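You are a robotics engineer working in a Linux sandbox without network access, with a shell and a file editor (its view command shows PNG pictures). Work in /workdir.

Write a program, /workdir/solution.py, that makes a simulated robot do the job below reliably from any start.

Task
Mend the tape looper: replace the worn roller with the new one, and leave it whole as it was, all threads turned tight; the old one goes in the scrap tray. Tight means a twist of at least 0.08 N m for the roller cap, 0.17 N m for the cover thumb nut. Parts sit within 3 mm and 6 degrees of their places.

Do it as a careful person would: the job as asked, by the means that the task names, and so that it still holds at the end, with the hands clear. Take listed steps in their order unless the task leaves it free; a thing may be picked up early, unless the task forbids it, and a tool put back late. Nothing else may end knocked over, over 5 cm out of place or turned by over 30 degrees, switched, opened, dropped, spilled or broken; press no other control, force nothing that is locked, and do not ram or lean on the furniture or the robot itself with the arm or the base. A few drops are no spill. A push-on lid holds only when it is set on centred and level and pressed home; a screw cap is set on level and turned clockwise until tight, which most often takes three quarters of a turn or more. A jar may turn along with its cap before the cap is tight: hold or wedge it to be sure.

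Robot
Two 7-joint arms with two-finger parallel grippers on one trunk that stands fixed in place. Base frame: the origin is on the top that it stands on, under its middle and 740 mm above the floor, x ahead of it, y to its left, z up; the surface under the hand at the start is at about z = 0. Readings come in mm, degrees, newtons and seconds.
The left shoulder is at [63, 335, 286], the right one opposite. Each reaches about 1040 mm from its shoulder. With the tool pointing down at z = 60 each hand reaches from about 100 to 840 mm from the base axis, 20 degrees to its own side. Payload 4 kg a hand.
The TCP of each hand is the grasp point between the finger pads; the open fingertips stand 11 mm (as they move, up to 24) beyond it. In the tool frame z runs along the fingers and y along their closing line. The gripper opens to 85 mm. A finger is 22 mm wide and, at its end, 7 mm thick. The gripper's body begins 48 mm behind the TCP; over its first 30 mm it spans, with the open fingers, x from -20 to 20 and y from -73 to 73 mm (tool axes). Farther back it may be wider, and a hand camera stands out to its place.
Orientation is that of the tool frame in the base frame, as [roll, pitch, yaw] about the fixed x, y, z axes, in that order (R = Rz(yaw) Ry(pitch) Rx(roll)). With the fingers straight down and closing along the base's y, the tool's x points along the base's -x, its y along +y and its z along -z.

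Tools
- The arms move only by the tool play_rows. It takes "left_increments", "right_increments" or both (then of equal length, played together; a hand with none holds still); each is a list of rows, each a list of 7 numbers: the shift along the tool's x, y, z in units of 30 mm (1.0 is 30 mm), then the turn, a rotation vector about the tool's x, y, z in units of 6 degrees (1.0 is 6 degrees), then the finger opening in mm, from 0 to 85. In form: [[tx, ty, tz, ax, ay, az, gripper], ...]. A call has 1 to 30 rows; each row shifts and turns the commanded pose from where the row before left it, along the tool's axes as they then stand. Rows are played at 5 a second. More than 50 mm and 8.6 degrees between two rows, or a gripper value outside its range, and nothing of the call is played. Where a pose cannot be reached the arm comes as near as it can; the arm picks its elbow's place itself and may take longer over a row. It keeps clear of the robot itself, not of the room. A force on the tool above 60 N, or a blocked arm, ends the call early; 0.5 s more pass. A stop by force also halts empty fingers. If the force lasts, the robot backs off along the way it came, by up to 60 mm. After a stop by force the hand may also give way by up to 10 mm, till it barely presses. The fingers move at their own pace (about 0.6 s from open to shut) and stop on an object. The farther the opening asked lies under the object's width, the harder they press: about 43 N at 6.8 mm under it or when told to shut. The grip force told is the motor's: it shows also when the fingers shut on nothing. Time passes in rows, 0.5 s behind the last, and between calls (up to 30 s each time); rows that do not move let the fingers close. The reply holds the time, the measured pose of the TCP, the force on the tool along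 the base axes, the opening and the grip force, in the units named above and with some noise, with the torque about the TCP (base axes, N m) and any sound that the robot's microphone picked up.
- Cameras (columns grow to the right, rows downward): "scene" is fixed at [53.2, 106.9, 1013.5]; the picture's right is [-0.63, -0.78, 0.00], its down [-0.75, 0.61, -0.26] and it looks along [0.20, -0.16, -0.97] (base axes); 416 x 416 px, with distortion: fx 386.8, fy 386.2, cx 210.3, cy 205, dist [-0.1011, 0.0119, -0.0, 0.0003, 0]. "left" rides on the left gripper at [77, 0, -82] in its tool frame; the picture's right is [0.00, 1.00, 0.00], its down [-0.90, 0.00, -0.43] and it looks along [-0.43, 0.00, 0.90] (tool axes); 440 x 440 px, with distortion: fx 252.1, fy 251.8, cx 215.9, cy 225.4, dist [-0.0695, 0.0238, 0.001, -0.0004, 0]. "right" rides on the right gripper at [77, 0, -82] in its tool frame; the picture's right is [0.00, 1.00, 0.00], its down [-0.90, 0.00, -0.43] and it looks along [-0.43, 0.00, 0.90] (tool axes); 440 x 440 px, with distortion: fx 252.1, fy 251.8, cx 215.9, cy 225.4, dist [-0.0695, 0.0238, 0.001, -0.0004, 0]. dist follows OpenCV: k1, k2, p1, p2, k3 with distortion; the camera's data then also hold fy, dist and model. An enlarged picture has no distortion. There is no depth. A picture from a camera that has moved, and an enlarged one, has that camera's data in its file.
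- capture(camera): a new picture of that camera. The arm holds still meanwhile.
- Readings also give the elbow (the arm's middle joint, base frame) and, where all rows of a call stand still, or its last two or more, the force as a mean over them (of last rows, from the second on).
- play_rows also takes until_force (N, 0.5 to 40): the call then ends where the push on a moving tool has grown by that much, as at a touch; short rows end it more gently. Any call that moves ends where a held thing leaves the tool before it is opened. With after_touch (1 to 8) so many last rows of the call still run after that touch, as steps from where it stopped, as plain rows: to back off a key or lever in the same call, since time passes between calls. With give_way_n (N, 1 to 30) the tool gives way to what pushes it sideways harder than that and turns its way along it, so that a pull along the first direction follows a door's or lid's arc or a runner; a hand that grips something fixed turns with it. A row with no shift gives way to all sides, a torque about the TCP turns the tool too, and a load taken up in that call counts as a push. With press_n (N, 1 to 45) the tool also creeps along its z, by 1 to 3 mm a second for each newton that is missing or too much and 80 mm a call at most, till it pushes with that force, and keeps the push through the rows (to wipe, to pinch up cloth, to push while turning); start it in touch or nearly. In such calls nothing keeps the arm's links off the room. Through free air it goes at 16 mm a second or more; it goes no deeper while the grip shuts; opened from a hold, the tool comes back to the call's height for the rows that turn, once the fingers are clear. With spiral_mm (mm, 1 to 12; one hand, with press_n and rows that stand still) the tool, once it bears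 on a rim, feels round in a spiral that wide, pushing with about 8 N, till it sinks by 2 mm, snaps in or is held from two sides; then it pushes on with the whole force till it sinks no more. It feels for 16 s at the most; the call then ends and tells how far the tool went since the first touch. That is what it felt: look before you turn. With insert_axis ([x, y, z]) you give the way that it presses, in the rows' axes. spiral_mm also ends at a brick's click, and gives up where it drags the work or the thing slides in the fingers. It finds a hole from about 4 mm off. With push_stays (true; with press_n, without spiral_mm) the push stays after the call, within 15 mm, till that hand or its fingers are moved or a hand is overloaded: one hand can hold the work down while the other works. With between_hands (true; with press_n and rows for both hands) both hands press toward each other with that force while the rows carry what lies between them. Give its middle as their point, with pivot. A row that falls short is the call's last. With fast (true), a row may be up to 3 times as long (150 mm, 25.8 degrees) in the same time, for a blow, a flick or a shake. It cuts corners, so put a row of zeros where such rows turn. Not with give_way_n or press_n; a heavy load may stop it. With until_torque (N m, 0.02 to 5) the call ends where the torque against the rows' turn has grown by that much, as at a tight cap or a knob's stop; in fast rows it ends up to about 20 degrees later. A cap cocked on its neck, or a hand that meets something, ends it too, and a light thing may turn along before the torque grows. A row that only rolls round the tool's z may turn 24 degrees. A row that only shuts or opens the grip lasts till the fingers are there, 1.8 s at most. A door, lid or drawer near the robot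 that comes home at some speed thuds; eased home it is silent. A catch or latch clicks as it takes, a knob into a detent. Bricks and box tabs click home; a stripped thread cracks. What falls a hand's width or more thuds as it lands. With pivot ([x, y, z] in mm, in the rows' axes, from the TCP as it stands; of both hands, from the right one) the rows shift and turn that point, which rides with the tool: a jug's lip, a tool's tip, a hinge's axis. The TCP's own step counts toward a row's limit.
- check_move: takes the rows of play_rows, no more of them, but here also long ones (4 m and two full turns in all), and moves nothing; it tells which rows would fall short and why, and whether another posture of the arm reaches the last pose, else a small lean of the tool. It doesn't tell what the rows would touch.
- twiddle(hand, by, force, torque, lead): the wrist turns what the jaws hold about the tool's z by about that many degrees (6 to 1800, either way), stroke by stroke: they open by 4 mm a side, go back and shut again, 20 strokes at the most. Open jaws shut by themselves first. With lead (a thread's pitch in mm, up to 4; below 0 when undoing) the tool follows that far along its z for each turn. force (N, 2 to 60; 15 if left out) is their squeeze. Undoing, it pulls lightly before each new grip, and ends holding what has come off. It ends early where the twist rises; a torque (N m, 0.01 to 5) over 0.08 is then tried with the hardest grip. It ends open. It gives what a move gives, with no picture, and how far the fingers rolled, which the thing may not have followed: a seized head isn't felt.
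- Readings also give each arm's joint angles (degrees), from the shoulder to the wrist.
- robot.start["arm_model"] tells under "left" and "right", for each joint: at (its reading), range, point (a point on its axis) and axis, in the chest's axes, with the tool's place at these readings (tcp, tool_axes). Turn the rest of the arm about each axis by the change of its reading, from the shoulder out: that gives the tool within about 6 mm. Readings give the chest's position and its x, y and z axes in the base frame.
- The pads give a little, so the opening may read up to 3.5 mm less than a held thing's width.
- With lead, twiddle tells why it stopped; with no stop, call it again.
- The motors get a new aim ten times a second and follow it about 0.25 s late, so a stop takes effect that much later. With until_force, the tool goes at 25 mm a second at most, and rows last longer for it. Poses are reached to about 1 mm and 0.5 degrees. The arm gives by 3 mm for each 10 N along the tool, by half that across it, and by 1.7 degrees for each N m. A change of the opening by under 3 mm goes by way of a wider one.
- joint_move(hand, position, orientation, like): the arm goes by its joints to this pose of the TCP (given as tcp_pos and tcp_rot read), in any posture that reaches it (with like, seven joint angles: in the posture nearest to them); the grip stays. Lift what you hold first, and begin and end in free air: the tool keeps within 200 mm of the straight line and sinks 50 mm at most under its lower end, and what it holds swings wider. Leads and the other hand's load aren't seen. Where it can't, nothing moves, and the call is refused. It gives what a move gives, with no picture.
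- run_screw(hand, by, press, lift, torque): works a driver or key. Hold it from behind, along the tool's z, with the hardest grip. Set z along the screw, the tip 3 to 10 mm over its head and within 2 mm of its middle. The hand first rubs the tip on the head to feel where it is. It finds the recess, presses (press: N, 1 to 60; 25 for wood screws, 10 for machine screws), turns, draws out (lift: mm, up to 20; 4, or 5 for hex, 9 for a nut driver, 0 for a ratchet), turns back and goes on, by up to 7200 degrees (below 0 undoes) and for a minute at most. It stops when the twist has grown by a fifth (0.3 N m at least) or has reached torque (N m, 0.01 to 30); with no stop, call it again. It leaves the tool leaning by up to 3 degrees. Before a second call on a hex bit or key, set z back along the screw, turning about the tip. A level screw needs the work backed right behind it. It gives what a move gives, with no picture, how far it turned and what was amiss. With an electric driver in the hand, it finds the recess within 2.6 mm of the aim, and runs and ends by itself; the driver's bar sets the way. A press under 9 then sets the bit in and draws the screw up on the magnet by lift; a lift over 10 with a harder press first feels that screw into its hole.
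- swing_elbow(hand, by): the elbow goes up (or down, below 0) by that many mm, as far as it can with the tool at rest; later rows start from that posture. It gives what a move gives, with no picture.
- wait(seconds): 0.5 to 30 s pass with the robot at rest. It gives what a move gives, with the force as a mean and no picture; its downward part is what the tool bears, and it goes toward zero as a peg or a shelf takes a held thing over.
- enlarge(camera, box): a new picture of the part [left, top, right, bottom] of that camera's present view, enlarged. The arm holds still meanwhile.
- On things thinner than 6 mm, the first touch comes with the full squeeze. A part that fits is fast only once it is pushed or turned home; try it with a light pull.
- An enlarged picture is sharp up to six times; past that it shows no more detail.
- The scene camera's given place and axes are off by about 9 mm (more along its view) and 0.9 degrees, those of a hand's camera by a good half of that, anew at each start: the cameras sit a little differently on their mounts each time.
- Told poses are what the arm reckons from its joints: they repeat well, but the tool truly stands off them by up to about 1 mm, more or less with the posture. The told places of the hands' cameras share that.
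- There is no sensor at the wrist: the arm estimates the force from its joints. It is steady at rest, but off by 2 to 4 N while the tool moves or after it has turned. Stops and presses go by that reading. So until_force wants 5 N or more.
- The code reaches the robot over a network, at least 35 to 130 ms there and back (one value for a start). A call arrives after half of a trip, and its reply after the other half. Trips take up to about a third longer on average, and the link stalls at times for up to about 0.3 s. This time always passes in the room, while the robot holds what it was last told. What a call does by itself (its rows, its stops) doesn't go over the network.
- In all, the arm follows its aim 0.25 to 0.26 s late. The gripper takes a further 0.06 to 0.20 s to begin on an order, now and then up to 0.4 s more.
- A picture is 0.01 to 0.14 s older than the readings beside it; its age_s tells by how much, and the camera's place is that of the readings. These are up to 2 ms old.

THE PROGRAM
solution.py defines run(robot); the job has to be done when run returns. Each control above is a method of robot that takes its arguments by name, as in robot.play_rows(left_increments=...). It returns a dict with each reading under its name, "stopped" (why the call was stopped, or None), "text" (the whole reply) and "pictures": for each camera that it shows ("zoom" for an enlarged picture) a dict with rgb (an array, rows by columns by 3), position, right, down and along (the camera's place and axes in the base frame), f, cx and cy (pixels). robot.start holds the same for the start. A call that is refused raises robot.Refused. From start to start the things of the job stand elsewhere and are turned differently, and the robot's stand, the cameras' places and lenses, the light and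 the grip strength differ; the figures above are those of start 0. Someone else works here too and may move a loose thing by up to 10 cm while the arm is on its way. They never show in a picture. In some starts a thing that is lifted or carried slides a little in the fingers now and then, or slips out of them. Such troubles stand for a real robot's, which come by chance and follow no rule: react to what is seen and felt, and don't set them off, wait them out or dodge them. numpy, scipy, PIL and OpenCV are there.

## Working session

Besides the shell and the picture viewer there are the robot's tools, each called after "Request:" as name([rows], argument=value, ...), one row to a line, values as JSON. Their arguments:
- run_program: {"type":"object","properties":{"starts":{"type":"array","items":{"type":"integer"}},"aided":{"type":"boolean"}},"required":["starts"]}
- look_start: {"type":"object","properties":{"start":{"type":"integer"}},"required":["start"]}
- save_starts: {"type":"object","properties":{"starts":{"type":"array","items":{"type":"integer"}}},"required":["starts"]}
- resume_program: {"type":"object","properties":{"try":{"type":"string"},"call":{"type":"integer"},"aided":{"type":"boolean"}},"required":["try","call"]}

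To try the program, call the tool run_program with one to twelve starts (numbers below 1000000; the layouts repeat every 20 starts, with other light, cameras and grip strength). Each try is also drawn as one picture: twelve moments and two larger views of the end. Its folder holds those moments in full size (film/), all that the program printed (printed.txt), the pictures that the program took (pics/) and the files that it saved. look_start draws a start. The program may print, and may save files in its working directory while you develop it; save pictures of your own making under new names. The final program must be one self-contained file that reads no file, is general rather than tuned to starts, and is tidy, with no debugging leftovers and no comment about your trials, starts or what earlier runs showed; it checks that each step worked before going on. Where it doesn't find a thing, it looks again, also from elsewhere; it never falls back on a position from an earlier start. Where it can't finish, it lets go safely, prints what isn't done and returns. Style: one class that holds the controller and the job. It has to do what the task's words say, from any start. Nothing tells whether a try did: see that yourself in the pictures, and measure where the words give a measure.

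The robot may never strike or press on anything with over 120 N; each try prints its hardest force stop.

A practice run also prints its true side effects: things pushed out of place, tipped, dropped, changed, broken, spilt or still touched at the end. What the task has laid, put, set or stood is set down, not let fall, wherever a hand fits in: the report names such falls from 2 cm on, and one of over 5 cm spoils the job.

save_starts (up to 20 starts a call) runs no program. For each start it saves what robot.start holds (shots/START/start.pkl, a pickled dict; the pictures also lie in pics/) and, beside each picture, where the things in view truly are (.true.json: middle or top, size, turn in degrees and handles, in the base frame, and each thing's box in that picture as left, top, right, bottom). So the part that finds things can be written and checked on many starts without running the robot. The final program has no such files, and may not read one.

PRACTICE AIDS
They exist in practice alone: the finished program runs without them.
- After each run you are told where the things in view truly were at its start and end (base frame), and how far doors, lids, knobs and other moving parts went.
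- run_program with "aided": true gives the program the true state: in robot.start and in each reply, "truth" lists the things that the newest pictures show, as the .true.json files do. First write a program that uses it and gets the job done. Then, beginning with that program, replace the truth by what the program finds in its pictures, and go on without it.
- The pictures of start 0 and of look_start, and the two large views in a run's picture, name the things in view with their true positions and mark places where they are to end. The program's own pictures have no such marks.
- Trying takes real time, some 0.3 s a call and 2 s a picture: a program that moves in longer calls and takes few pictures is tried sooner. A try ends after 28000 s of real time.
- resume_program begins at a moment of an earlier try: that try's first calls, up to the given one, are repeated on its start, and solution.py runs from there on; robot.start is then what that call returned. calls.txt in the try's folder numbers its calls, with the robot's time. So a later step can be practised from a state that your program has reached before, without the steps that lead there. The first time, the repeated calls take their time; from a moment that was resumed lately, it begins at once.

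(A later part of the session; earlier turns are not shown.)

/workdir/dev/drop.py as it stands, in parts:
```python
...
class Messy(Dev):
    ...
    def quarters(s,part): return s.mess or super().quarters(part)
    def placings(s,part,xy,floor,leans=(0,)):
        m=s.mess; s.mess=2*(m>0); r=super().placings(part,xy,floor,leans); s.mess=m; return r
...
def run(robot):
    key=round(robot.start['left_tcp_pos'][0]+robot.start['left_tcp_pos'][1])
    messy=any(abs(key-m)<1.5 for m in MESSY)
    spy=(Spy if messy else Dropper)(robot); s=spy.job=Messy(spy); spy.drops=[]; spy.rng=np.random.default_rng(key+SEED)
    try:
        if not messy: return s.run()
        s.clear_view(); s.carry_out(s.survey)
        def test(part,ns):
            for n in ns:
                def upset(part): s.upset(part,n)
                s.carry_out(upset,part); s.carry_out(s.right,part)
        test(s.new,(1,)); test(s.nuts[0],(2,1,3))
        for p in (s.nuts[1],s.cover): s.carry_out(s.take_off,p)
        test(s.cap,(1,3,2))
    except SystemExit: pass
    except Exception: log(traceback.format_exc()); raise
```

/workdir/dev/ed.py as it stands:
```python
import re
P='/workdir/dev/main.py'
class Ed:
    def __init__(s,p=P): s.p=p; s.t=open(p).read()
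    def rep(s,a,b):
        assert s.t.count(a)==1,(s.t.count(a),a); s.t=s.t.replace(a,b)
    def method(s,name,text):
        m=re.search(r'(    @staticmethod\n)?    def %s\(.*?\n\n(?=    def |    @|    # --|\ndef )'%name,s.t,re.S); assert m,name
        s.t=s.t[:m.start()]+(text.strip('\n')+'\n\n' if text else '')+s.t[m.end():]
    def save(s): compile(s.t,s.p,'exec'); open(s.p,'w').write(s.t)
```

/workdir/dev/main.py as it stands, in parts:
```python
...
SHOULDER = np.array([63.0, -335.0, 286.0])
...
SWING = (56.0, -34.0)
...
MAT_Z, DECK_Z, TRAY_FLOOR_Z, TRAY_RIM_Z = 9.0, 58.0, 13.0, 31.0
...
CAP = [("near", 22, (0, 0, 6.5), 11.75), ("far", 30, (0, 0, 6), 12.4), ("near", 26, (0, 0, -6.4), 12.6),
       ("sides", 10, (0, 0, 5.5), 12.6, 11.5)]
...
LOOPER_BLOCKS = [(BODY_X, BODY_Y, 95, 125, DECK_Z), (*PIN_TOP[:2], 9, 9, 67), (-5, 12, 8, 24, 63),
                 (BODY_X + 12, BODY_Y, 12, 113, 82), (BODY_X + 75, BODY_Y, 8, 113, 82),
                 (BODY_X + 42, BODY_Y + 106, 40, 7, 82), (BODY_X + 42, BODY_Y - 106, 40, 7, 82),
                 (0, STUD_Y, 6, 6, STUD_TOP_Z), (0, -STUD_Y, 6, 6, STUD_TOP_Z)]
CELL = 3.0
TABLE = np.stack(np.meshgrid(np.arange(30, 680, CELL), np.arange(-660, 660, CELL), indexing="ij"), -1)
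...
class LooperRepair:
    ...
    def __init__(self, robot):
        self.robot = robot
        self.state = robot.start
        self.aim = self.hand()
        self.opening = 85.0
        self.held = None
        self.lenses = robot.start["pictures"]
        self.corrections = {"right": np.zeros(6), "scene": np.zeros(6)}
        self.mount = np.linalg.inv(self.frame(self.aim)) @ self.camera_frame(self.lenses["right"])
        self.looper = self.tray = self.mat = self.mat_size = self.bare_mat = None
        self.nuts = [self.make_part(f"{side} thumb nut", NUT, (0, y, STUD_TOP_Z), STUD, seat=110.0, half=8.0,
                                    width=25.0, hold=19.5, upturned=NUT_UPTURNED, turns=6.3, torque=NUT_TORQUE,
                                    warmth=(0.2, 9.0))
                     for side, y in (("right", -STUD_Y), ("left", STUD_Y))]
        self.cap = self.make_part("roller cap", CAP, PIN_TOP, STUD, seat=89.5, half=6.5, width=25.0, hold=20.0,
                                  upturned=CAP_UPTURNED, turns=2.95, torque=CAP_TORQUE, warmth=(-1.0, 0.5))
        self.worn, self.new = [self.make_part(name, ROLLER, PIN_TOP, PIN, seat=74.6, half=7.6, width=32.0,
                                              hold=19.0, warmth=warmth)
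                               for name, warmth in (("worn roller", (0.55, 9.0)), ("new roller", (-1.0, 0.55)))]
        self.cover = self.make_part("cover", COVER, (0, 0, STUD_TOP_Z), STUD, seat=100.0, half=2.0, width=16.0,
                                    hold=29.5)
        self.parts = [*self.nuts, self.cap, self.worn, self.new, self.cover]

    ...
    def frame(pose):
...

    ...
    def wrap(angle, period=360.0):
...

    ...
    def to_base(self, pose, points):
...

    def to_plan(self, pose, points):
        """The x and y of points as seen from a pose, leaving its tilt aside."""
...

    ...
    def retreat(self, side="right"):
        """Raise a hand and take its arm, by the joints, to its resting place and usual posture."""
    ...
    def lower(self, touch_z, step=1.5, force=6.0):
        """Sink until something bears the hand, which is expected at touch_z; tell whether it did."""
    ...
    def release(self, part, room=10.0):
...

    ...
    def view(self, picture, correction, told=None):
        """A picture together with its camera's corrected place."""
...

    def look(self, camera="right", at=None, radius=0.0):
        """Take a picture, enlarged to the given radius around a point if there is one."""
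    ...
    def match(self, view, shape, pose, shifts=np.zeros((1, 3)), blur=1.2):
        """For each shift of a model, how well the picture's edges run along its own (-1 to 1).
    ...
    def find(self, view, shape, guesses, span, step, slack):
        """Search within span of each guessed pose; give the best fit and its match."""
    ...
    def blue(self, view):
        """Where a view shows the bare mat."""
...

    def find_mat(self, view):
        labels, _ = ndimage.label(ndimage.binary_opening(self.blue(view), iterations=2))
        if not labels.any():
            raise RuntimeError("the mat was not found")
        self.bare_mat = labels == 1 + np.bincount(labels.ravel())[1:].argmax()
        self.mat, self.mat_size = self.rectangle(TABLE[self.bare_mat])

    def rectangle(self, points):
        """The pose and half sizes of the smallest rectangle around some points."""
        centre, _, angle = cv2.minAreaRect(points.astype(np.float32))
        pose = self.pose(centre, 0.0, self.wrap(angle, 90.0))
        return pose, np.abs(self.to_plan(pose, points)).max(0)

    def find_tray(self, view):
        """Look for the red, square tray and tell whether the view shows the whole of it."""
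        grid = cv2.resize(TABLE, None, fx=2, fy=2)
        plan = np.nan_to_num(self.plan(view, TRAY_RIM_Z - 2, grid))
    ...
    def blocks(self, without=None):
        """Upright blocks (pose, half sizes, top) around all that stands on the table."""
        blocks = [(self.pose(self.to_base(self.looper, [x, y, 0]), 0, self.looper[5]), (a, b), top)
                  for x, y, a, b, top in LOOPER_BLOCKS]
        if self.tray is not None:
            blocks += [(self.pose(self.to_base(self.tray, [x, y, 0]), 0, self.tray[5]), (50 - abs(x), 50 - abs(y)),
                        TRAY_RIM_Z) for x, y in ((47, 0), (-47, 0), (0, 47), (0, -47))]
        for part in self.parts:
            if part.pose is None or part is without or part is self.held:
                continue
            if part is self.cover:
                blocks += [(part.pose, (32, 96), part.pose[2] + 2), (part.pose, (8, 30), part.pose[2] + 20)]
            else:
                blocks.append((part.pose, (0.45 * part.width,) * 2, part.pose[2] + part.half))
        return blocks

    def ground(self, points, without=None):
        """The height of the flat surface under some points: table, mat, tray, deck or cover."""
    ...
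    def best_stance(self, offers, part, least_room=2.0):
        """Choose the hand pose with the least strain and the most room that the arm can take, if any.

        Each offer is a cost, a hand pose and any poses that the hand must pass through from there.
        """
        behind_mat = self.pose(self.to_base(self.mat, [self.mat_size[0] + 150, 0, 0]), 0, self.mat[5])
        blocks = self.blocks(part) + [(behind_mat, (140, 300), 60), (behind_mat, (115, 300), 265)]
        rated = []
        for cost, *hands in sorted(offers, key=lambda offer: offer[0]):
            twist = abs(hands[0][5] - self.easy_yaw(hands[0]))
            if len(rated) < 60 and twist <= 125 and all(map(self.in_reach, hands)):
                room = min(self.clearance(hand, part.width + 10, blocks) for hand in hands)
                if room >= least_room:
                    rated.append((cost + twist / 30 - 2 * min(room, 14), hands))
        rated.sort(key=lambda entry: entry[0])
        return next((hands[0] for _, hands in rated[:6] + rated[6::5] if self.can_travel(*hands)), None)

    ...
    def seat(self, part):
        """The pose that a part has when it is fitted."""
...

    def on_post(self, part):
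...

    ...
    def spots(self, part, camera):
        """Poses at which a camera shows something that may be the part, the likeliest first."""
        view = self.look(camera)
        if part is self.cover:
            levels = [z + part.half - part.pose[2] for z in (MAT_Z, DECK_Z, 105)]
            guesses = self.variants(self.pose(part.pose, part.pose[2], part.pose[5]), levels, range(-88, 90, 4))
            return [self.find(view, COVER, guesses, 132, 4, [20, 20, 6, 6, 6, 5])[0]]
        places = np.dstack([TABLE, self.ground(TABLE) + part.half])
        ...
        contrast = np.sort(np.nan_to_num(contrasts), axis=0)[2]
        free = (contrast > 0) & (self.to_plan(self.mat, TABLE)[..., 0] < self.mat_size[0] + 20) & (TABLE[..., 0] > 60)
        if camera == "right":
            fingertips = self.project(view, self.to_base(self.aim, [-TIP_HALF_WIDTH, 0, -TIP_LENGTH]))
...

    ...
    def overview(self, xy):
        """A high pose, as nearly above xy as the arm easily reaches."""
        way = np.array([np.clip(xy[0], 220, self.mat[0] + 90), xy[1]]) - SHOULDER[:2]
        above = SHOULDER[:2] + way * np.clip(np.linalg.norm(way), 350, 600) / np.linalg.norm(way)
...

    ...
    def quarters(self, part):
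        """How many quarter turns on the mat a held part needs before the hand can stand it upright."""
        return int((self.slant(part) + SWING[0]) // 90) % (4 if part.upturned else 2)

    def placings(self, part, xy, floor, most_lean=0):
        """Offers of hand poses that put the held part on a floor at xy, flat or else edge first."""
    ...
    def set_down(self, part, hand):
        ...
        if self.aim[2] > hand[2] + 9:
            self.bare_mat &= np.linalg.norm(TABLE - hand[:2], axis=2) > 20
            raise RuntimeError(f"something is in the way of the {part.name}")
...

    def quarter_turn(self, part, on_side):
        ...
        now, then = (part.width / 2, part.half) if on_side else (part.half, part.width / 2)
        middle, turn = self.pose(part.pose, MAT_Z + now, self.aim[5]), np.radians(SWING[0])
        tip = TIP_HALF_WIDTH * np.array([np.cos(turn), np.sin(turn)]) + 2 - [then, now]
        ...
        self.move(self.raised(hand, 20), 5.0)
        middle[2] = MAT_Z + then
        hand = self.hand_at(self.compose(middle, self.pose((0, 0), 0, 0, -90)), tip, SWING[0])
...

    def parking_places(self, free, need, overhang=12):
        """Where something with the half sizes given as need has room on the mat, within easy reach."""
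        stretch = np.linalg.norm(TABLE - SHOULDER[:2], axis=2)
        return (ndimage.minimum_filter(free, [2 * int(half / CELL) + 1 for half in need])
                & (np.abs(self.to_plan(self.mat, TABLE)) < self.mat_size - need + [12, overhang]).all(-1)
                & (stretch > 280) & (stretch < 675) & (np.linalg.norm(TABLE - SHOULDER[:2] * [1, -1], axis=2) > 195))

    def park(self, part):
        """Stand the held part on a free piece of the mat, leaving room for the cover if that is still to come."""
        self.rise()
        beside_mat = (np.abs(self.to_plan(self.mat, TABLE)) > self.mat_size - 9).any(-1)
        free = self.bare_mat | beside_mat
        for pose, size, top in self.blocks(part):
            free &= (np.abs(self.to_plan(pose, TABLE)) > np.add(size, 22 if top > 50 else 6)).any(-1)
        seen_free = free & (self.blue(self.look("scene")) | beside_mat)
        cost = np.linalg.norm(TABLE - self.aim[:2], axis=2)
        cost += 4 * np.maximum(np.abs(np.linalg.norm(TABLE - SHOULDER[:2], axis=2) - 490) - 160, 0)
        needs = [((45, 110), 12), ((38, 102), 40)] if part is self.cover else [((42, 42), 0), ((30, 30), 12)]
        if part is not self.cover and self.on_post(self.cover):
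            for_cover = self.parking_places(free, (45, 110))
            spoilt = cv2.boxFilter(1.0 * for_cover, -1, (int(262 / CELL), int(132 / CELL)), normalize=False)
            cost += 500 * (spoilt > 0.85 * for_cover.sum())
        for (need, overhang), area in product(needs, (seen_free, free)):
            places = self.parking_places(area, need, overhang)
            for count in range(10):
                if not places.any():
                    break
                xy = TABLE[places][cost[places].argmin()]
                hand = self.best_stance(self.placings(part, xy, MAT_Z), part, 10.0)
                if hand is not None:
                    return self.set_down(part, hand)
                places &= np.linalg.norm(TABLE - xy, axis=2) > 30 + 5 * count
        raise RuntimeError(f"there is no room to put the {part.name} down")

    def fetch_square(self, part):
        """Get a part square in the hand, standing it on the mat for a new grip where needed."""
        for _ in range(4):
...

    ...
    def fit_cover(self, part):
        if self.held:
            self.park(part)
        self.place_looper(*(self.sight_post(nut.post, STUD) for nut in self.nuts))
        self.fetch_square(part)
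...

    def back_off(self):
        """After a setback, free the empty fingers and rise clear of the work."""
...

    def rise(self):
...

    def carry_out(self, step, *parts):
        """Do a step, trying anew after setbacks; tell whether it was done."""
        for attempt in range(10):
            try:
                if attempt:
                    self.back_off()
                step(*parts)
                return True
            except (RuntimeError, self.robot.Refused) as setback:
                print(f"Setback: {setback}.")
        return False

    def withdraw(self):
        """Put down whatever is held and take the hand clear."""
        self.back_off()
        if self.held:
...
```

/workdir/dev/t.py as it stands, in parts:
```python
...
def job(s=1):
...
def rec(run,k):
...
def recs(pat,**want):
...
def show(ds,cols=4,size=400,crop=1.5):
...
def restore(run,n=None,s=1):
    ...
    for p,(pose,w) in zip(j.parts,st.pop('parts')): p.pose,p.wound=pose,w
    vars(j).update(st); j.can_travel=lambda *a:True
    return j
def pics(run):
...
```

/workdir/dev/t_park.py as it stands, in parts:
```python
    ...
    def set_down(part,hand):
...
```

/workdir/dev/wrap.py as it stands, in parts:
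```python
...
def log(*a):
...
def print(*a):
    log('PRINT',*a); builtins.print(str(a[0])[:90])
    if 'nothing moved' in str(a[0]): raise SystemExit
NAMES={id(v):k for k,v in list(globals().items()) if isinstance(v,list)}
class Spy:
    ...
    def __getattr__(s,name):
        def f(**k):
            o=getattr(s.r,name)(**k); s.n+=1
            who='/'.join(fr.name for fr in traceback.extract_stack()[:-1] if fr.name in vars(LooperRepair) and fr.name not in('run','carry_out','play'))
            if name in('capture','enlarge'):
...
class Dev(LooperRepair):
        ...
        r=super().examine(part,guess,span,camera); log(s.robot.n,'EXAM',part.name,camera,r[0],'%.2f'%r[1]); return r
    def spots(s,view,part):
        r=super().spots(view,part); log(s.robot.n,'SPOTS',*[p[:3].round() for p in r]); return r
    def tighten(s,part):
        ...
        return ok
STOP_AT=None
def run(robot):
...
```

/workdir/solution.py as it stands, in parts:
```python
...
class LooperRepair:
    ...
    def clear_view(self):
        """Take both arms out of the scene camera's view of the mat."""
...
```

View /tmp/m.png

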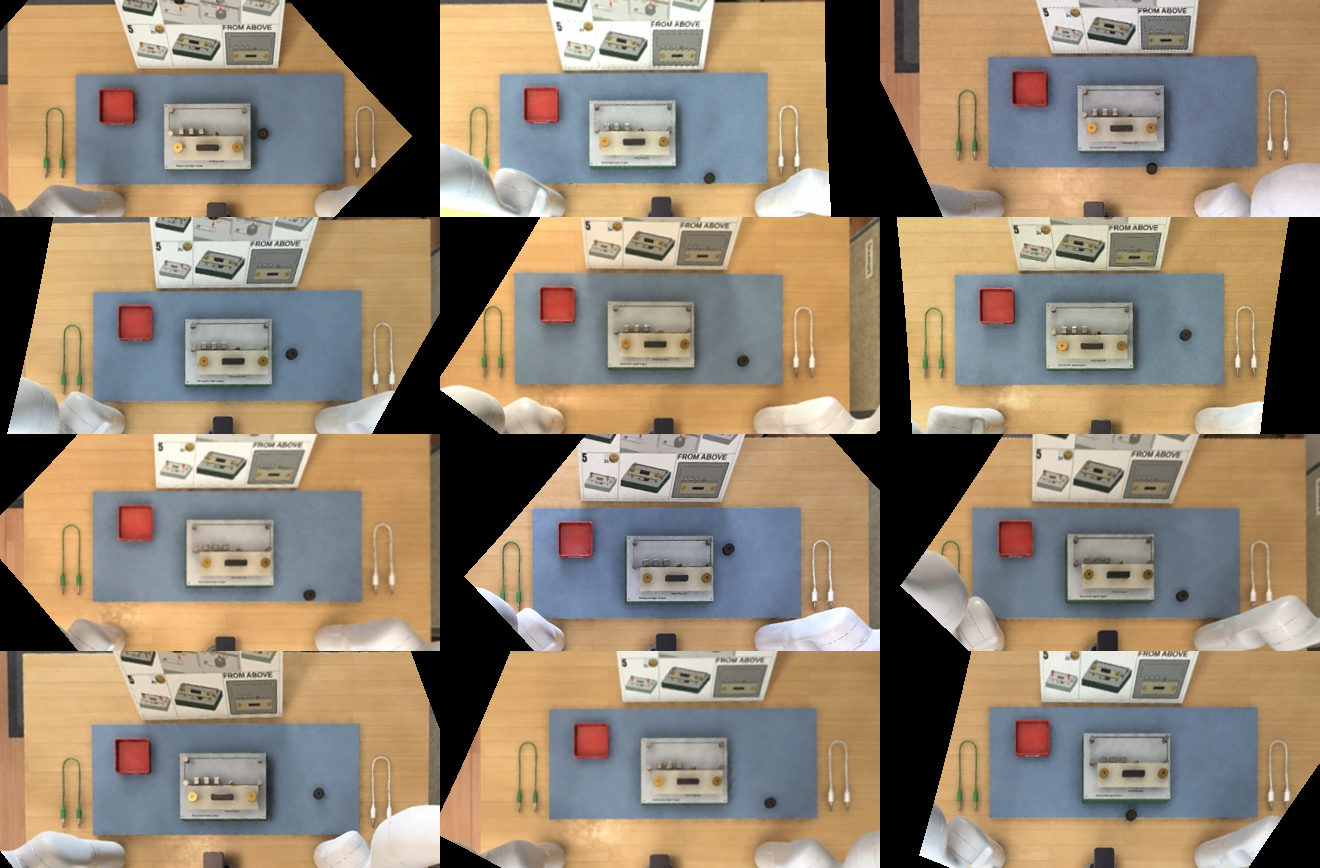

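```bash
cd /workdir; cat > /tmp/e.py <<'EOF'
import sys; sys.path.insert(0,'dev')
from ed import *
e=Ed()
e.rep("self.mat_size = self.bare_mat = None","self.mat_size = self.bare = None")
e.method("find_mat",'''
    def find_mat(self, view):
        labels, _ = ndimage.label(ndimage.binary_opening(self.blue(view), iterations=2))
        if not labels.any():
            raise RuntimeError("the mat was not found")
        self.mat, self.mat_size = self.rectangle(TABLE[labels == 1 + np.bincount(labels.ravel())[1:].argmax()])
        self.bare = self.bare_places(view)

    def bare_places(self, view):
        """Where a view shows nothing but the mat or the table top around it."""
        beyond = (np.abs(self.to_plan(self.mat, TABLE)) - self.mat_size).max(-1)
        plan = self.plan(view, 0.0)
        hue = plan - 0.85 * plan.mean(2, keepdims=True)
        wood = np.linalg.norm(hue - np.nanmedian(hue[(beyond > 9) & (beyond < 60)], 0), axis=2) < 0.14
        return (np.abs(beyond) < 9) | ndimage.binary_opening(np.where(beyond < 0, self.blue(view), wood), iterations=4)
''')
e.rep('''        free = (contrast > 0) & (self.to_plan(self.mat, TABLE)[..., 0] < self.mat_size[0] + 20) & (TABLE[..., 0] > 60)
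''','''        free = self.bare | (self.to_plan(self.mat, TABLE)[..., 0] < self.mat_size[0] + 20)
        free &= (contrast > 0) & (TABLE[..., 0] > 60)
''')
e.rep("self.bare_mat &= np.linalg.norm","self.bare &= np.linalg.norm")
e.rep('''        middle, turn = self.pose(part.pose, MAT_Z + now, self.aim[5]), np.radians(SWING[0])''','''        middle, turn = self.pose(part.pose, self.ground(part.pose) + now, self.aim[5]), np.radians(SWING[0])''')
e.rep("middle[2] = MAT_Z + then","middle[2] += then - now")
e.method("parking_places",'''
    def parking_places(self, free, need, overhang=12):
        """Where something with the half sizes given as need has level room within easy reach."""
        stretch = np.linalg.norm(TABLE - SHOULDER[:2], axis=2)
        beyond = np.abs(self.to_plan(self.mat, TABLE)) - self.mat_size
        return (ndimage.minimum_filter(free, [2 * int(half / CELL) + 1 for half in need], mode="constant")
                & ((beyond + need < [12, overhang]).all(-1) | (beyond > need).any(-1))
                & (stretch > 280) & (stretch < 675) & (np.linalg.norm(TABLE - SHOULDER[:2] * [1, -1], axis=2) > 195))
''')
e.method("park",'''
    def park(self, part):
        """Stand the held part on a free place, if possible on the mat, leaving room for the cover to come."""
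        self.rise()
        free = self.bare.copy()
        for pose, size, top in self.blocks(part):
            free &= (np.abs(self.to_plan(pose, TABLE)) > np.add(size, 22 if top > 50 else 6)).any(-1)
        seen_free, floors = free & self.bare_places(self.look("scene")), self.ground(TABLE, part)
        cost = np.linalg.norm(TABLE - self.aim[:2], axis=2)
        cost += 4 * np.maximum(np.abs(np.linalg.norm(TABLE - SHOULDER[:2], axis=2) - 490) - 160, 0)
        needs = [((45, 110), 12), ((38, 102), 40)] if part is self.cover else [((42, 42), 0), ((30, 30), 12)]
        if part is not self.cover and self.on_post(self.cover):
            for_cover = self.parking_places(free, (45, 110)) & (floors == MAT_Z)
            spoilt = cv2.boxFilter(1.0 * for_cover, -1, (int(262 / CELL), int(132 / CELL)), normalize=False)
            cost += 500 * (spoilt > 0.85 * for_cover.sum())
        for (need, overhang), floor, area in product(needs, (MAT_Z, 0.0), (seen_free, free & ~seen_free)):
            places = self.parking_places(area | seen_free, need, overhang) & (floors == floor)
            for count in range(8):
                if not places.any():
                    break
                xy = TABLE[places][cost[places].argmin()]
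                hand = self.best_stance(self.placings(part, xy, floor), part, 10.0)
                if hand is not None:
                    return self.set_down(part, hand)
                places &= np.linalg.norm(TABLE - xy, axis=2) > 30 + 8 * count
        raise RuntimeError(f"there is no room to put the {part.name} down")
'''.replace("(seen_free, free & ~seen_free)","(seen_free, free)").replace("area | seen_free","area"))
e.rep('''        way = np.array([np.clip(xy[0], 220, self.mat[0] + 90), xy[1]]) - SHOULDER[:2]''','''        farthest = self.mat[0] + np.clip(abs(xy[1] - self.mat[1]) - 220, 90, 250)
        way = np.array([np.clip(xy[0], 220, farthest), xy[1]]) - SHOULDER[:2]''')
e.rep("How many quarter turns on the mat a held","How many quarter turns a held")
e.rep("standing it on the mat for a new grip","setting it down for a new grip")
e.save()
EOF
python3 /tmp/e.py; grep -n bare_mat dev/*.py | grep -v main_v | cut -c1-120
python3 - <<'EOF'
import re
t=open('/workdir/dev/t.py').read()
t=t.replace("vars(j).update(st); j.can_travel=lambda *a:True","vars(j).update(st); j.can_travel=lambda *a:True\n    if 'bare_mat' in st and j.mat is not None: j.bare=j.bare_places(j.view(rec(run,1)['picture'],j.corrections['scene']))")
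open('/workdir/dev/t.py','w').write(t)
t=open('/workdir/dev/t_park.py').read().replace("j.blue=","j.bare_places=")
open('/workdir/dev/t_park.py','w').write(t)
EOF
cat > /tmp/a.py <<'EOF'
import sys; sys.path.insert(0,'/workdir/dev')
from t import *
ims=[]
for run in ['011_start10','009_start3','012_start8','012_start17','012_start0','012_start1','012_start2','012_start4','012_start7','012_start9','012_start15','012_start16']:
    j=restore(run,80); d=rec(run,1); v=j.view(d['picture'],j.corrections['scene'])
    im=np.nan_to_num(np.exp(j.plan(v,0.0))-8).clip(0,255).astype(np.uint8)
    im[~j.bare]=im[~j.bare]//3+np.uint8([90,0,90])
    ims.append(im[::-1,::-1])
cv2.imwrite('/tmp/m.png',np.vstack([np.hstack(ims[i:i+3]) for i in range(0,12,3)])[...,::-1])
EOF
python3 /tmp/a.py;  python3 dev/t_park.py 012_start{2,4,8,17,18,7,16} 011_start10 009_start3 2>&1 | tail -30
```

```text
dev/wrap.py:50:        st={k:getattr(s,k) for k in('aim','opening','corrections','mount','looper','tray','mat','mat_size
start2 [270. -27.] right(369,-210)-127 left (270,171)-82 cover(432,-276)-90 rolle(264,231)-79 new r(351,-270)-137 rolle(351,-333)-74 new r(456,-525)-165
start2 [270. -27.] right(369,-210)-127 left (225,171)-77 cover(288,237)-90 rolle(429,-210)-131 new r(411,-273)-124 rolle(429,-336)-90 new r(441,-276)-96
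start4 [220. -26.] right(390,-210)-114 left (183,171)-73 cover(246,237)-90 rolle(387,-270)-123 new r(393,-330)-89 rolle(387,-270)-93 cpu2 new r(393,-330)-89
start4 [220. -26.] right(183,171)-73 left (393,-333)-119 cover(246,237)-90 rolle(81,78)-62 new r(384,-258)-106 FAIL roller cap cpu5 new r(390,-381)-255 cpu4
start8 [271. -77.] right(387,-261)-137 left (270,120)-84 cover(450,-327)-90 rolle(267,180)-81 new r(369,-321)-147 rolle(369,-384)-270 new r(456,-516)-165
start8 [271. -77.] right(390,-387)-150 left (297,120)-87 cover(234,186)-90 rolle(351,-261)-225 new r(411,-318)-117 rolle(450,-381)-255 new r(456,-516)-165 cpu2
start17 [220. -25.] right(411,-210)-10 left (222,171)-77 cover(348,-276)-90 rolle(228,231)-76 new r(507,-375)-255 FAIL roller cap cpu4 FAIL new roller cpu6
start17 [220. -25.] right(369,-210)-127 left (183,171)-73 cover(246,237)-90 rolle(393,-336)-120 new r(387,-270)-93 rolle(393,-336)-255 new r(387,-270)-93
start18 [221. -26.] right(369,-210)-127 left (186,171)-73 cover(249,237)-90 rolle(387,-270)-123 new r(393,-330)-104 rolle(387,-270)-93 cpu2 new r(393,-330)-89
start18 [221. -26.] right(186,171)-73 left (393,-330)-119 cover(249,237)-90 rolle(84,81)-62 new r(384,-258)-106 FAIL roller cap cpu6 new r(381,-228)-101
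start7 [219. -27.] right(411,-210)-10 left (219,171)-77 cover(348,-276)-90 rolle(228,231)-76 new r(402,-468)-150 FAIL roller cap cpu4 new r(438,-519)-165
start7 [219. -27.] right(183,171)-73 left (393,-333)-119 cover(246,237)-90 rolle(84,72)-62 new r(384,-258)-106 FAIL roller cap cpu5 new r(390,-381)-255 cpu4
start16 [270. -77.] right(387,-261)-137 left (285,120)-86 cover(222,186)-90 rolle(447,-261)-109 new r(303,180)-84 rolle(393,-354)-60 new r(453,-378)-255
start16 [270. -77.] right(390,-384)-150 left (297,120)-87 cover(234,186)-90 rolle(348,-261)-225 new r(411,-321)-117 rolle(450,-384)-255 new r(330,-420)-270
start10 [220.  24.] right(336,-159)-132 left (222,222)-75 cover(399,-225)-90 rolle(252,282)-77 new r(318,-219)-125 rolle(393,-399)-255 cpu2 new r(330,-240)-55 cpu2
start10 [220.  24.] right(342,-159)-117 left (222,222)-75 cover(90,141)-90 rolle(402,-159)-92 new r(372,-219)-114 rolle(402,-282)-246 new r(342,-279)-93
start3 [220.  73.] right(306,-111)-137 left (249,270)-77 cover(369,-177)-89 rolle(420,54)2 new r(246,-111)-204 FAIL roller cap cpu8 new r(408,-369)-240
start3 [220.  73.] right(297,-111)-106 left (249,270)-77 cover(513,-336)-89 rolle(420,54)2 new r(363,-171)-121 rolle(357,-234)-101 new r(393,-174)-93
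```

View /tmp/m.png

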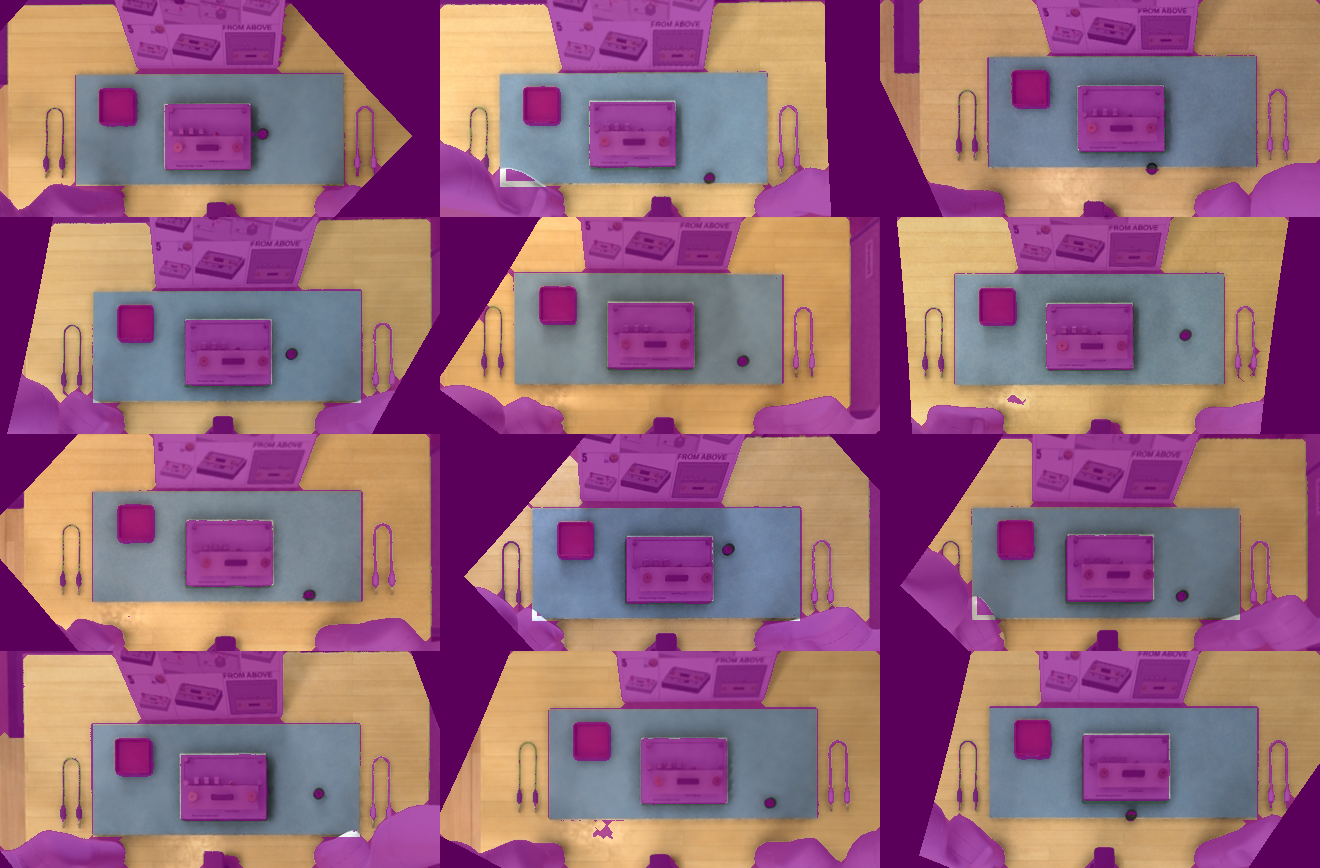

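```bash
cd /workdir; cat > /tmp/e.py <<'EOF'
import sys; sys.path.insert(0,'dev')
from ed import *
e=Ed()
e.rep('''        wood = np.linalg.norm(hue - np.nanmedian(hue[(beyond > 9) & (beyond < 60)], 0), axis=2) < 0.14
        return (np.abs(beyond) < 9) | ndimage.binary_opening(np.where(beyond < 0, self.blue(view), wood), iterations=4)
''','''        wood = np.linalg.norm(hue - np.nanmedian(hue[(beyond > 15) & (beyond < 60)], 0), axis=2) < 0.14
        plain = ndimage.binary_opening(np.where(beyond < 0, self.blue(view), wood & (beyond < 170)), iterations=4)
        return plain | (np.abs(beyond - 3) < 12)
''')
e.rep('''(beyond > need).any(-1))
''','''((beyond > need).any(-1) & (TABLE[..., 0] > 250)))
''')
e.save()
EOF
python3 /tmp/e.py; sed -i "s/'bare_mat'/'bare'/" dev/wrap.py
cat > /tmp/a.py <<'EOF'
import sys; sys.path.insert(0,'/workdir/dev')
from t import *
for run in ['012_start17','009_start3']:
    j=restore(run,80); part=j.cap; j.held=part; part.in_hand=j.frame([0,0,-part.hold,0,179,0]); j.aim=j.pose(part.pose,168,-90)
    j.nuts[0].pose=j.seat(j.nuts[0])
    print(run,j.mat[:2]); ys=range(-150,-601,-50); print('    ',*['%5d'%y for y in ys])
    for x in range(600,299,-40):
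        r=[j.best_stance(j.placings(part,np.array([x,y]),j.ground(np.array([x,y]))),part,10.0) for y in ys]
        print(x,'',*['%5d'%h[5] if h is not None else '    .' for h in r])
EOF
python3 /tmp/a.py
```

```text
012_start17 [289.5 -22.5]
      -150  -200  -250  -300  -350  -400  -450  -500  -550  -600
600      .     .     .     .     .     .     .     .     .     .
560      .     .     .     .     .     .     .     .     .     .
520      .     .     .     .     .     .     .     .     .     .
480      .     .     .     .     .     .     .     .     .     .
440      .     .     .     .     .     .  -240     .     .     .
400      .     .     .   -84   -75  -255     .     .     .     .
360      .     .     .   -98   -75  -255     .     .     .     .
320      .     .     .     .     .     .     .     .     .     .
009_start3 [291.72  77.9 ]
      -150  -200  -250  -300  -350  -400  -450  -500  -550  -600
600      .     .     .     .     .  -150  -150     .     .     .
560      .     .     .     .     .  -150  -150     .     .     .
520      .     .     .     .   -45  -150  -150     .     .     .
480      .     .     .     .   -60  -240  -150     .     .     .
440      .     .     .  -219   -75  -240  -150     .     .     .
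400      .   -83   -75   -84   -75  -255     .     .     .     .
360      .   -95  -104   -98  -105  -255     .     .     .     .
320      .   -77   -86     .     .     .     .     .     .     .
```

```bash
cd /workdir; cat > /tmp/e.py <<'EOF'
import sys; sys.path.insert(0,'dev')
from ed import *
e=Ed()
e.rep("[(behind_mat, (140, 300), 60), (behind_mat, (115, 300), 265)]","[(behind_mat, (140, 240), 60), (behind_mat, (115, 240), 265)]")
e.rep('''        for (need, overhang), floor, area in product(needs, (MAT_Z, 0.0), (seen_free, free)):
            places = self.parking_places(area, need, overhang) & (floors == floor)
            for count in range(8):
                if not places.any():
                    break
                xy = TABLE[places][cost[places].argmin()]
                hand = self.best_stance(self.placings(part, xy, floor), part, 10.0)
                if hand is not None:
                    return self.set_down(part, hand)
                places &= np.linalg.norm(TABLE - xy, axis=2) > 30 + 8 * count
''','''        for (need, overhang), floor, area in product(needs, (MAT_Z, 0.0), (seen_free, free)):
            places = self.parking_places(area, need, overhang) & (floors == floor)
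            while np.isfinite(cost[places]).any():
                xy = TABLE[places][cost[places].argmin()]
                hand = self.best_stance(self.placings(part, xy, floor), part, 8.0)
                if hand is not None:
                    return self.set_down(part, hand)
                cost[np.linalg.norm(TABLE - xy, axis=2) < 22] = np.inf
''')
e.save()
EOF
python3 /tmp/e.py; python3 dev/t_park.py 012_start{2,4,8,17,18,7,16} 011_start10 009_start3 2>&1 | tail -30
```

```text
start2 [270. -27.] right(369,-210)-127 left (270,171)-82 cover(432,-276)-90 rolle(264,231)-79 new r(351,-270)-137 rolle(351,-333)-74 new r(456,-462)-150
start2 [270. -27.] right(369,-210)-127 left (225,171)-77 cover(288,237)-90 rolle(429,-210)-131 new r(411,-273)-124 rolle(429,-336)-90 new r(450,-249)-92
start4 [220. -26.] right(390,-210)-114 left (183,171)-73 cover(246,237)-90 rolle(387,-270)-123 new r(393,-330)-179 rolle(405,-459)-150 cpu3 new r(393,-330)-89
start4 [220. -26.] right(183,171)-73 left (393,-333)-149 cover(246,237)-90 rolle(495,-324)-268 new r(384,-258)-106 rolle(552,-429)-150 cpu4 new r(405,-459)-150 cpu4
start8 [271. -77.] right(387,-261)-137 left (270,120)-84 cover(450,-327)-90 rolle(471,-96)0 new r(471,-159)-6 rolle(369,-345)-105 cpu2 new r(369,-417)-255 cpu2
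start8 [271. -77.] right(471,-132)-3 left (297,120)-87 cover(234,186)-90 rolle(471,-72)2 new r(411,-318)-117 rolle(471,-381)-240 cpu2 new r(402,-339)-60
start17 [220. -25.] right(345,-210)-126 left (222,171)-77 cover(408,-276)-90 rolle(228,231)-76 new r(495,-300)-250 rolle(405,-462)-150 new r(495,-438)-150 cpu3
start17 [220. -25.] right(369,-210)-127 left (183,171)-73 cover(246,237)-90 rolle(393,-336)-150 new r(387,-270)-93 rolle(393,-336)-255 new r(387,-270)-93
start18 [221. -26.] right(420,-105)2 left (222,171)-77 cover(390,-276)-90 rolle(420,-21)-3 new r(420,39)1 rolle(519,-402)-45 cpu4 new r(579,-429)-150 cpu4
start18 [221. -26.] right(420,-105)2 left (186,171)-73 cover(249,237)-90 rolle(420,-21)-3 new r(384,-258)-106 rolle(420,-321)-57 cpu2 new r(375,-222)-100
start7 [219. -27.] right(420,-129)0 left (219,171)-77 cover(390,-276)-90 rolle(420,3)-1 new r(420,-69)-8 rolle(516,-399)-45 cpu4 new r(420,-456)-150 cpu3
start7 [219. -27.] right(420,-129)0 left (183,171)-73 cover(246,237)-90 rolle(420,3)-1 new r(384,-258)-106 rolle(420,-321)-57 cpu2 new r(375,-222)-100
start16 [270. -77.] right(387,-261)-137 left (270,120)-84 cover(450,-327)-90 rolle(267,180)-81 new r(234,240)-76 rolle(369,-345)-105 new r(369,-420)-255
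start16 [270. -77.] right(390,-384)-150 left (297,120)-87 cover(234,186)-90 rolle(348,-261)-225 new r(411,-321)-117 rolle(450,-384)-255 new r(453,-321)-87
start10 [220.  24.] right(339,-159)-132 left (222,222)-75 cover(402,-225)-90 rolle(252,282)-77 new r(321,-219)-125 rolle(393,-399)-255 cpu6 new r(333,-240)-55 cpu2
start10 [220.  24.] right(342,-159)-117 left (222,222)-75 cover(417,-240)-90 rolle(252,282)-77 new r(336,-219)-126 rolle(348,-270)-92 cpu5 new r(348,-318)-86 cpu3
start3 [220.  73.] right(306,-111)-137 left (249,270)-77 cover(369,-177)-89 rolle(420,54)2 new r(246,-111)-204 rolle(522,-276)-37 cpu4 new r(408,-360)-240 cpu2
start3 [220.  73.] right(297,-111)-106 left (249,270)-77 cover(501,-279)-89 rolle(420,54)2 new r(363,-171)-121 rolle(420,-234)-239 cpu2 new r(387,-171)-93
```

```bash
cd /workdir; cat > /tmp/e.py <<'EOF'
import sys; sys.path.insert(0,'dev')
from ed import *
e=Ed()
e.rep('''        behind_mat = self.pose(self.to_base(self.mat, [self.mat_size[0] + 150, 0, 0]), 0, self.mat[5])
        blocks = self.blocks(part) + [(behind_mat, (140, 240), 60), (behind_mat, (115, 240), 265)]
        rated = []
''','''        blocks, rated = self.blocks(part), []
''')
e.rep('''                  for x, y, a, b, top in LOOPER_BLOCKS]
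''','''                  for x, y, a, b, top in LOOPER_BLOCKS]
        behind_mat = self.pose(self.to_base(self.mat, [self.mat_size[0] + 150, 0, 0]), 0, self.mat[5])
        blocks += [(behind_mat, (142, 240), 60), (behind_mat, (115, 240), 265)]
''')
e.method("carry_out",'''
    def carry_out(self, step, *parts):
        """Do a step, trying anew after setbacks unless one keeps coming back; tell whether it was done."""
        setbacks = []
        while len(setbacks) < 9 and not any(setbacks.count(said) > 2 for said in setbacks if "fingers" not in said):
            try:
                if setbacks:
                    self.back_off()
                step(*parts)
                return True
            except (RuntimeError, self.robot.Refused) as setback:
                setbacks.append(str(setback))
                print(f"Setback: {setback}.")
        return False
''')
e.save()
EOF
python3 /tmp/e.py; python3 dev/t_park.py 012_start{2,4,8,17,18,7,16} 011_start10 009_start3 2>&1 | tail -30 | cut -c1-170
```

```text
start2 [270. -27.] right(369,-210)-127 left (270,171)-82 cover(432,-276)-90 rolle(264,231)-79 new r(351,-270)-137 rolle(351,-333)-74 new r(456,-462)-150
start2 [270. -27.] right(369,-210)-127 left (225,171)-77 cover(288,237)-90 rolle(429,-210)-131 new r(411,-273)-124 rolle(429,-336)-90 new r(429,-216)-101
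start4 [220. -26.] right(390,-210)-114 left (183,171)-73 cover(246,237)-90 rolle(387,-270)-123 new r(393,-330)-179 rolle(495,-372)-45 new r(393,-330)-89
start4 [220. -26.] right(183,171)-73 left (393,-333)-149 cover(246,237)-90 rolle(495,-324)-268 new r(384,-258)-106 rolle(552,-429)-150 cpu3 new r(504,-369)-45
start8 [271. -77.] right(387,-261)-137 left (297,120)-87 cover(234,186)-90 rolle(447,-261)-109 new r(393,-321)-132 rolle(456,-375)-240 new r(393,-345)-60
start8 [271. -77.] right(390,-387)-150 left (297,120)-87 cover(234,186)-90 rolle(351,-261)-225 new r(411,-318)-117 rolle(450,-381)-255 new r(432,-309)-100
start17 [220. -25.] right(219,171)-77 left (228,231)-76 cover(390,-276)-90 rolle(495,-327)-268 new r(405,-462)-150 rolle(552,-432)-150 cpu3 new r(405,-462)-150
start17 [220. -25.] right(369,-210)-127 left (183,171)-73 cover(246,237)-90 rolle(393,-336)-150 new r(387,-270)-93 rolle(393,-336)-255 new r(387,-270)-93
start18 [221. -26.] right(369,-210)-127 left (186,171)-73 cover(249,237)-90 rolle(387,-270)-123 new r(393,-330)-104 rolle(498,-369)-45 new r(393,-330)-89
start18 [221. -26.] right(186,171)-73 left (393,-330)-149 cover(249,237)-90 rolle(498,-345)-165 new r(384,-258)-106 rolle(507,-366)-45 new r(375,-222)-100
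start7 [219. -27.] right(369,-210)-127 left (183,171)-73 cover(246,237)-90 rolle(387,-270)-123 new r(393,-330)-179 rolle(495,-372)-45 new r(393,-330)-89
start7 [219. -27.] right(183,171)-73 left (393,-333)-149 cover(246,237)-90 rolle(495,-324)-268 new r(384,-258)-106 rolle(552,-429)-150 cpu3 new r(375,-222)-100
start16 [270. -77.] right(387,-261)-137 left (297,120)-87 cover(234,186)-90 rolle(393,-321)-147 new r(390,-381)-135 rolle(453,-375)-60 new r(390,-381)-270
start16 [270. -77.] right(390,-384)-150 left (297,120)-87 cover(234,186)-90 rolle(348,-261)-225 new r(411,-321)-117 rolle(450,-384)-255 new r(444,-282)-97
start10 [220.  24.] right(222,222)-75 left (252,282)-77 cover(375,-225)-90 rolle(270,210)-50 new r(495,-276)-247 rolle(393,-399)-255 FAIL new roller
start10 [220.  24.] right(342,-159)-117 left (222,222)-75 FAIL cover rolle(252,282)-77 new r(372,-219)-114 rolle(390,-282)-95 new r(372,-219)-99
start3 [220.  73.] right(306,-111)-137 left (249,270)-77 cover(369,-177)-89 rolle(246,-111)-159 new r(408,-360)-150 rolle(498,-276)-52 new r(408,-360)-240
start3 [220.  73.] right(297,-111)-106 left (249,270)-77 cover(501,-294)-89 rolle(378,-237)-132 new r(363,-171)-121 rolle(378,-237)-87 new r(387,-171)-93
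```

```bash
cd /workdir; cat > /tmp/e.py <<'EOF'
import sys; sys.path.insert(0,'dev')
from ed import *
e=Ed()
e.rep('''not any(setbacks.count(said) > 2 for said in setbacks if "fingers" not in said):''','''all(setbacks.count(setback) < 4 for setback in setbacks):''')
e.rep('''        if self.held:
            self.park(self.held)
        self.retreat()''','''        if self.held and not self.carry_out(self.park, self.held) and self.held:
            self.lower(self.held.hold + self.held.half, 5.0)
            self.release(self.held)
        self.retreat()''')
e.save()
e=Ed('/workdir/dev/wrap.py')
e.rep('''    def spots(s,view,part):
        r=super().spots(view,part);''','''    def spots(s,part,camera):
        r=super().spots(part,camera);''')
e.rep('''            o=getattr(s.r,name)(**k); s.n+=1
''','''            if s.n>=CAP_CALLS: builtins.print('CALL CAP'); raise SystemExit
            try: o=getattr(s.r,name)(**k); s.n+=1
            except s.Refused as e: log(s.n,'REFUSED',name,str(e)[:300]); raise
''')
e.rep("STOP_AT=None","STOP_AT=None; CAP_CALLS=1000")
e.rep('''    if 'nothing moved' in str(a[0]): raise SystemExit
''','')
e.save()
e=Ed('/workdir/dev/drop.py')
e.rep("def placings(s,part,xy,floor,leans=(0,)):","def placings(s,part,xy,floor,leans=0):")
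e.rep("s.clear_view(); s.carry_out(s.survey)","s.carry_out(s.survey)")
e.rep("s.carry_out(upset,part); s.carry_out(s.right,part)","if not(s.carry_out(upset,part) and s.carry_out(s.right,part)): raise SystemExit")
e.save()
EOF
python3 /tmp/e.py
cat > dev/t_thr.py <<'EOF'
from t import *
import collections
j=job(); R=collections.defaultdict(list)
for pat in sys.argv[1:]:
  for d in recs(pat):
    if d['shape'] and d['who'] in('sight_post','track_looper','find_looper','check_seated','calibrate','sight_held'):
        if d['who']=='sight_held' and len(d['args'][0])==1: continue
        R[d['who'],d['shape']].append((round(j.match(d['view'],getattr(main,d['shape']),d['pose'])[0],2),round(d['score'],2),d['tag']))
for k,v in R.items(): v.sort(); print(k,len(v),'med',v[len(v)//2][0],*['%.2f/%.2f:%s'%x for x in v[:4]])
EOF
python3 dev/t_thr.py '009*' '011*' '012_start[278]' '012_start1[5678]'
```

```text
Traceback (most recent call last):
  File "/workdir/dev/t_thr.py", line 5, in <module>
    for d in recs(pat):
             ~~~~^^^^^
  File "/workdir/dev/t.py", line 23, in recs
    d=rec(f.split('/')[-2],int(f[-7:-4]))
  File "/workdir/dev/t.py", line 20, in rec
    d=pickle.load(open(f'/workdir/runs/{run}/f{k:03d}.pkl','rb')); d['view']=SimpleNamespace(picture=d['picture'],eye=d['eye'],axes=d['axes'],fields={}); d['tag']=f'{run[1:3]}_{run[9:]}#{k}'; return d
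                  ~~~~^^^^^^^^^^^^^^^^^^^^^^^^^^^^^^^^^^^^^^^^^^
FileNotFoundError: [Errno 2] No such file or directory: '/workdir/runs/012_start7/f000.pkl'
```

```bash
cd /workdir; python3 dev/t_thr.py '009*' '011*' '012_start[28]' '012_start1[56]'; df -h /workdir | tail -1; du -sh runs
```

```text
/dev/vda        252G   14G   68G  18% /
12G	runsTraceback (most recent call last):
  File "/workdir/dev/t_thr.py", line 5, in <module>
    for d in recs(pat):
             ~~~~^^^^^
  File "/workdir/dev/t.py", line 23, in recs
    d=rec(f.split('/')[-2],int(f[-7:-4]))
  File "/workdir/dev/t.py", line 20, in rec
    d=pickle.load(open(f'/workdir/runs/{run}/f{k:03d}.pkl','rb')); d['view']=SimpleNamespace(picture=d['picture'],eye=d['eye'],axes=d['axes'],fields={}); d['tag']=f'{run[1:3]}_{run[9:]}#{k}'; return d
                  ~~~~^^^^^^^^^^^^^^^^^^^^^^^^^^^^^^^^^^^^^^^^^^
FileNotFoundError: [Errno 2] No such file or directory: '/workdir/runs/012_start16/f000.pkl'
```

```bash
cd /workdir; python3 dev/t_thr.py '009*' '011*' '012_start2' '012_start8' 2>&1 | tail -20 | cut -c1-200
```

```text
('find_looper', 'WHOLE') 18 med 0.65 0.59/0.66:11_7#1 0.63/0.71:12_8#1 0.64/0.69:11_11#1 0.64/0.69:12_2#1
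('track_looper', 'WHOLE') 36 med 0.61 0.30/0.34:11_11#2 0.34/0.36:11_18#2 0.42/0.46:11_10#2 0.42/0.48:11_18#5
('calibrate', 'NUT') 144 med 0.85 0.73/0.73:09_8#8 0.73/0.73:11_8#8 0.75/0.75:12_8#8 0.76/0.77:09_8#3
('sight_held', 'ROLLER') 77 med 0.79 0.70/0.72:11_17#55 0.71/0.72:12_8#63 0.71/0.73:11_17#49 0.71/0.74:11_17#58
('sight_post', 'PIN') 9 med 0.64 0.59/0.63:11_18#38 0.60/0.60:09_1#22 0.62/0.64:11_11#38 0.63/0.63:12_2#41
('check_seated', 'ROLLER') 9 med 0.85 0.82/0.81:12_8#88 0.83/0.82:09_3#30 0.83/0.83:11_10#38 0.84/0.84:11_18#43
('sight_held', 'CAP') 24 med 0.69 0.40/0.53:09_0#34 0.50/0.64:09_1#33 0.51/0.64:09_3#38 0.52/0.67:09_3#40
('sight_post', 'STUD') 53 med 0.73 0.54/0.54:09_0#54 0.61/0.59:11_1#178 0.61/0.61:09_1#53 0.63/0.60:11_16#109
('check_seated', 'CAP') 8 med 0.69 0.61/0.68:09_3#41 0.61/0.74:09_1#34 0.63/0.70:09_0#35 0.67/0.66:11_10#46
('sight_held', 'COVER') 18 med 0.67 0.62/0.60:11_1#173 0.62/0.61:11_16#54 0.63/0.59:12_2#65 0.63/0.60:09_1#41
('check_seated', 'COVER') 10 med 0.7 0.51/0.61:09_1#42 0.52/0.62:11_1#174 0.58/0.66:09_0#43 0.61/0.68:11_11#56
('sight_held', 'NUT') 81 med 0.58 0.51/0.53:12_8#156 0.51/0.53:12_8#203 0.52/0.55:12_8#160 0.52/0.55:12_8#196
('check_seated', 'NUT') 15 med 0.85 0.82/0.82:09_0#57 0.83/0.83:09_1#49 0.83/0.83:11_1#181 0.84/0.84:09_3#57
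('track_looper', 'DECK') 1 med 0.43 0.43/0.49:11_1#26
```

```bash
cd /workdir; cat > /tmp/a.py <<'EOF'
import sys; sys.path.insert(0,'/workdir/dev')
from t import *
j=job(); ds=[]
for r,k in (('011_start11',2),('011_start18',2),('011_start10',2),('011_start1',26)):
    d=rec(r,k); old=d['pose']; d['pose'],d['score']=j.find(d['view'],getattr(main,d['shape']),*d['args']); print(old,d['pose'],d['score']); ds.append(d)
    print('   ',*j.find(d['view'],getattr(main,d['shape']),*d['args'][:3],[20,20,8,0.6,0.6,5]))
show(ds,4,400,None)
EOF
python3 /tmp/a.py
```

```text
[269.69  27.89   1.3    0.    -0.    -0.  ] [269.69  27.89   1.3    0.    -0.    -0.  ] 0.3040525568435878
    [267.89  26.74   4.58   0.54   2.14  -0.07] 0.3914570121810605
[219.32 -35.34  -1.    -0.    -0.     0.33] [219.32 -35.34  -1.    -0.    -0.     0.33] 0.338799569038047
    [217.47 -23.01   2.93   0.74   1.66   0.39] 0.38774282160181656
[219.77  24.81   3.76   0.     0.     1.25] [219.77  24.81   3.76   0.     0.     1.25] 0.424908761432169
    [216.47  25.51   4.31   0.55   1.62   0.4 ] 0.4908795541763698
[269.34  23.35   0.98  -0.    -0.    -0.27] [269.34  23.35   0.98  -0.    -0.    -0.27] 0.42799965988704913
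    [269.43  23.27   0.71  -0.06  -0.19  -0.27] 0.4320195606996321
```

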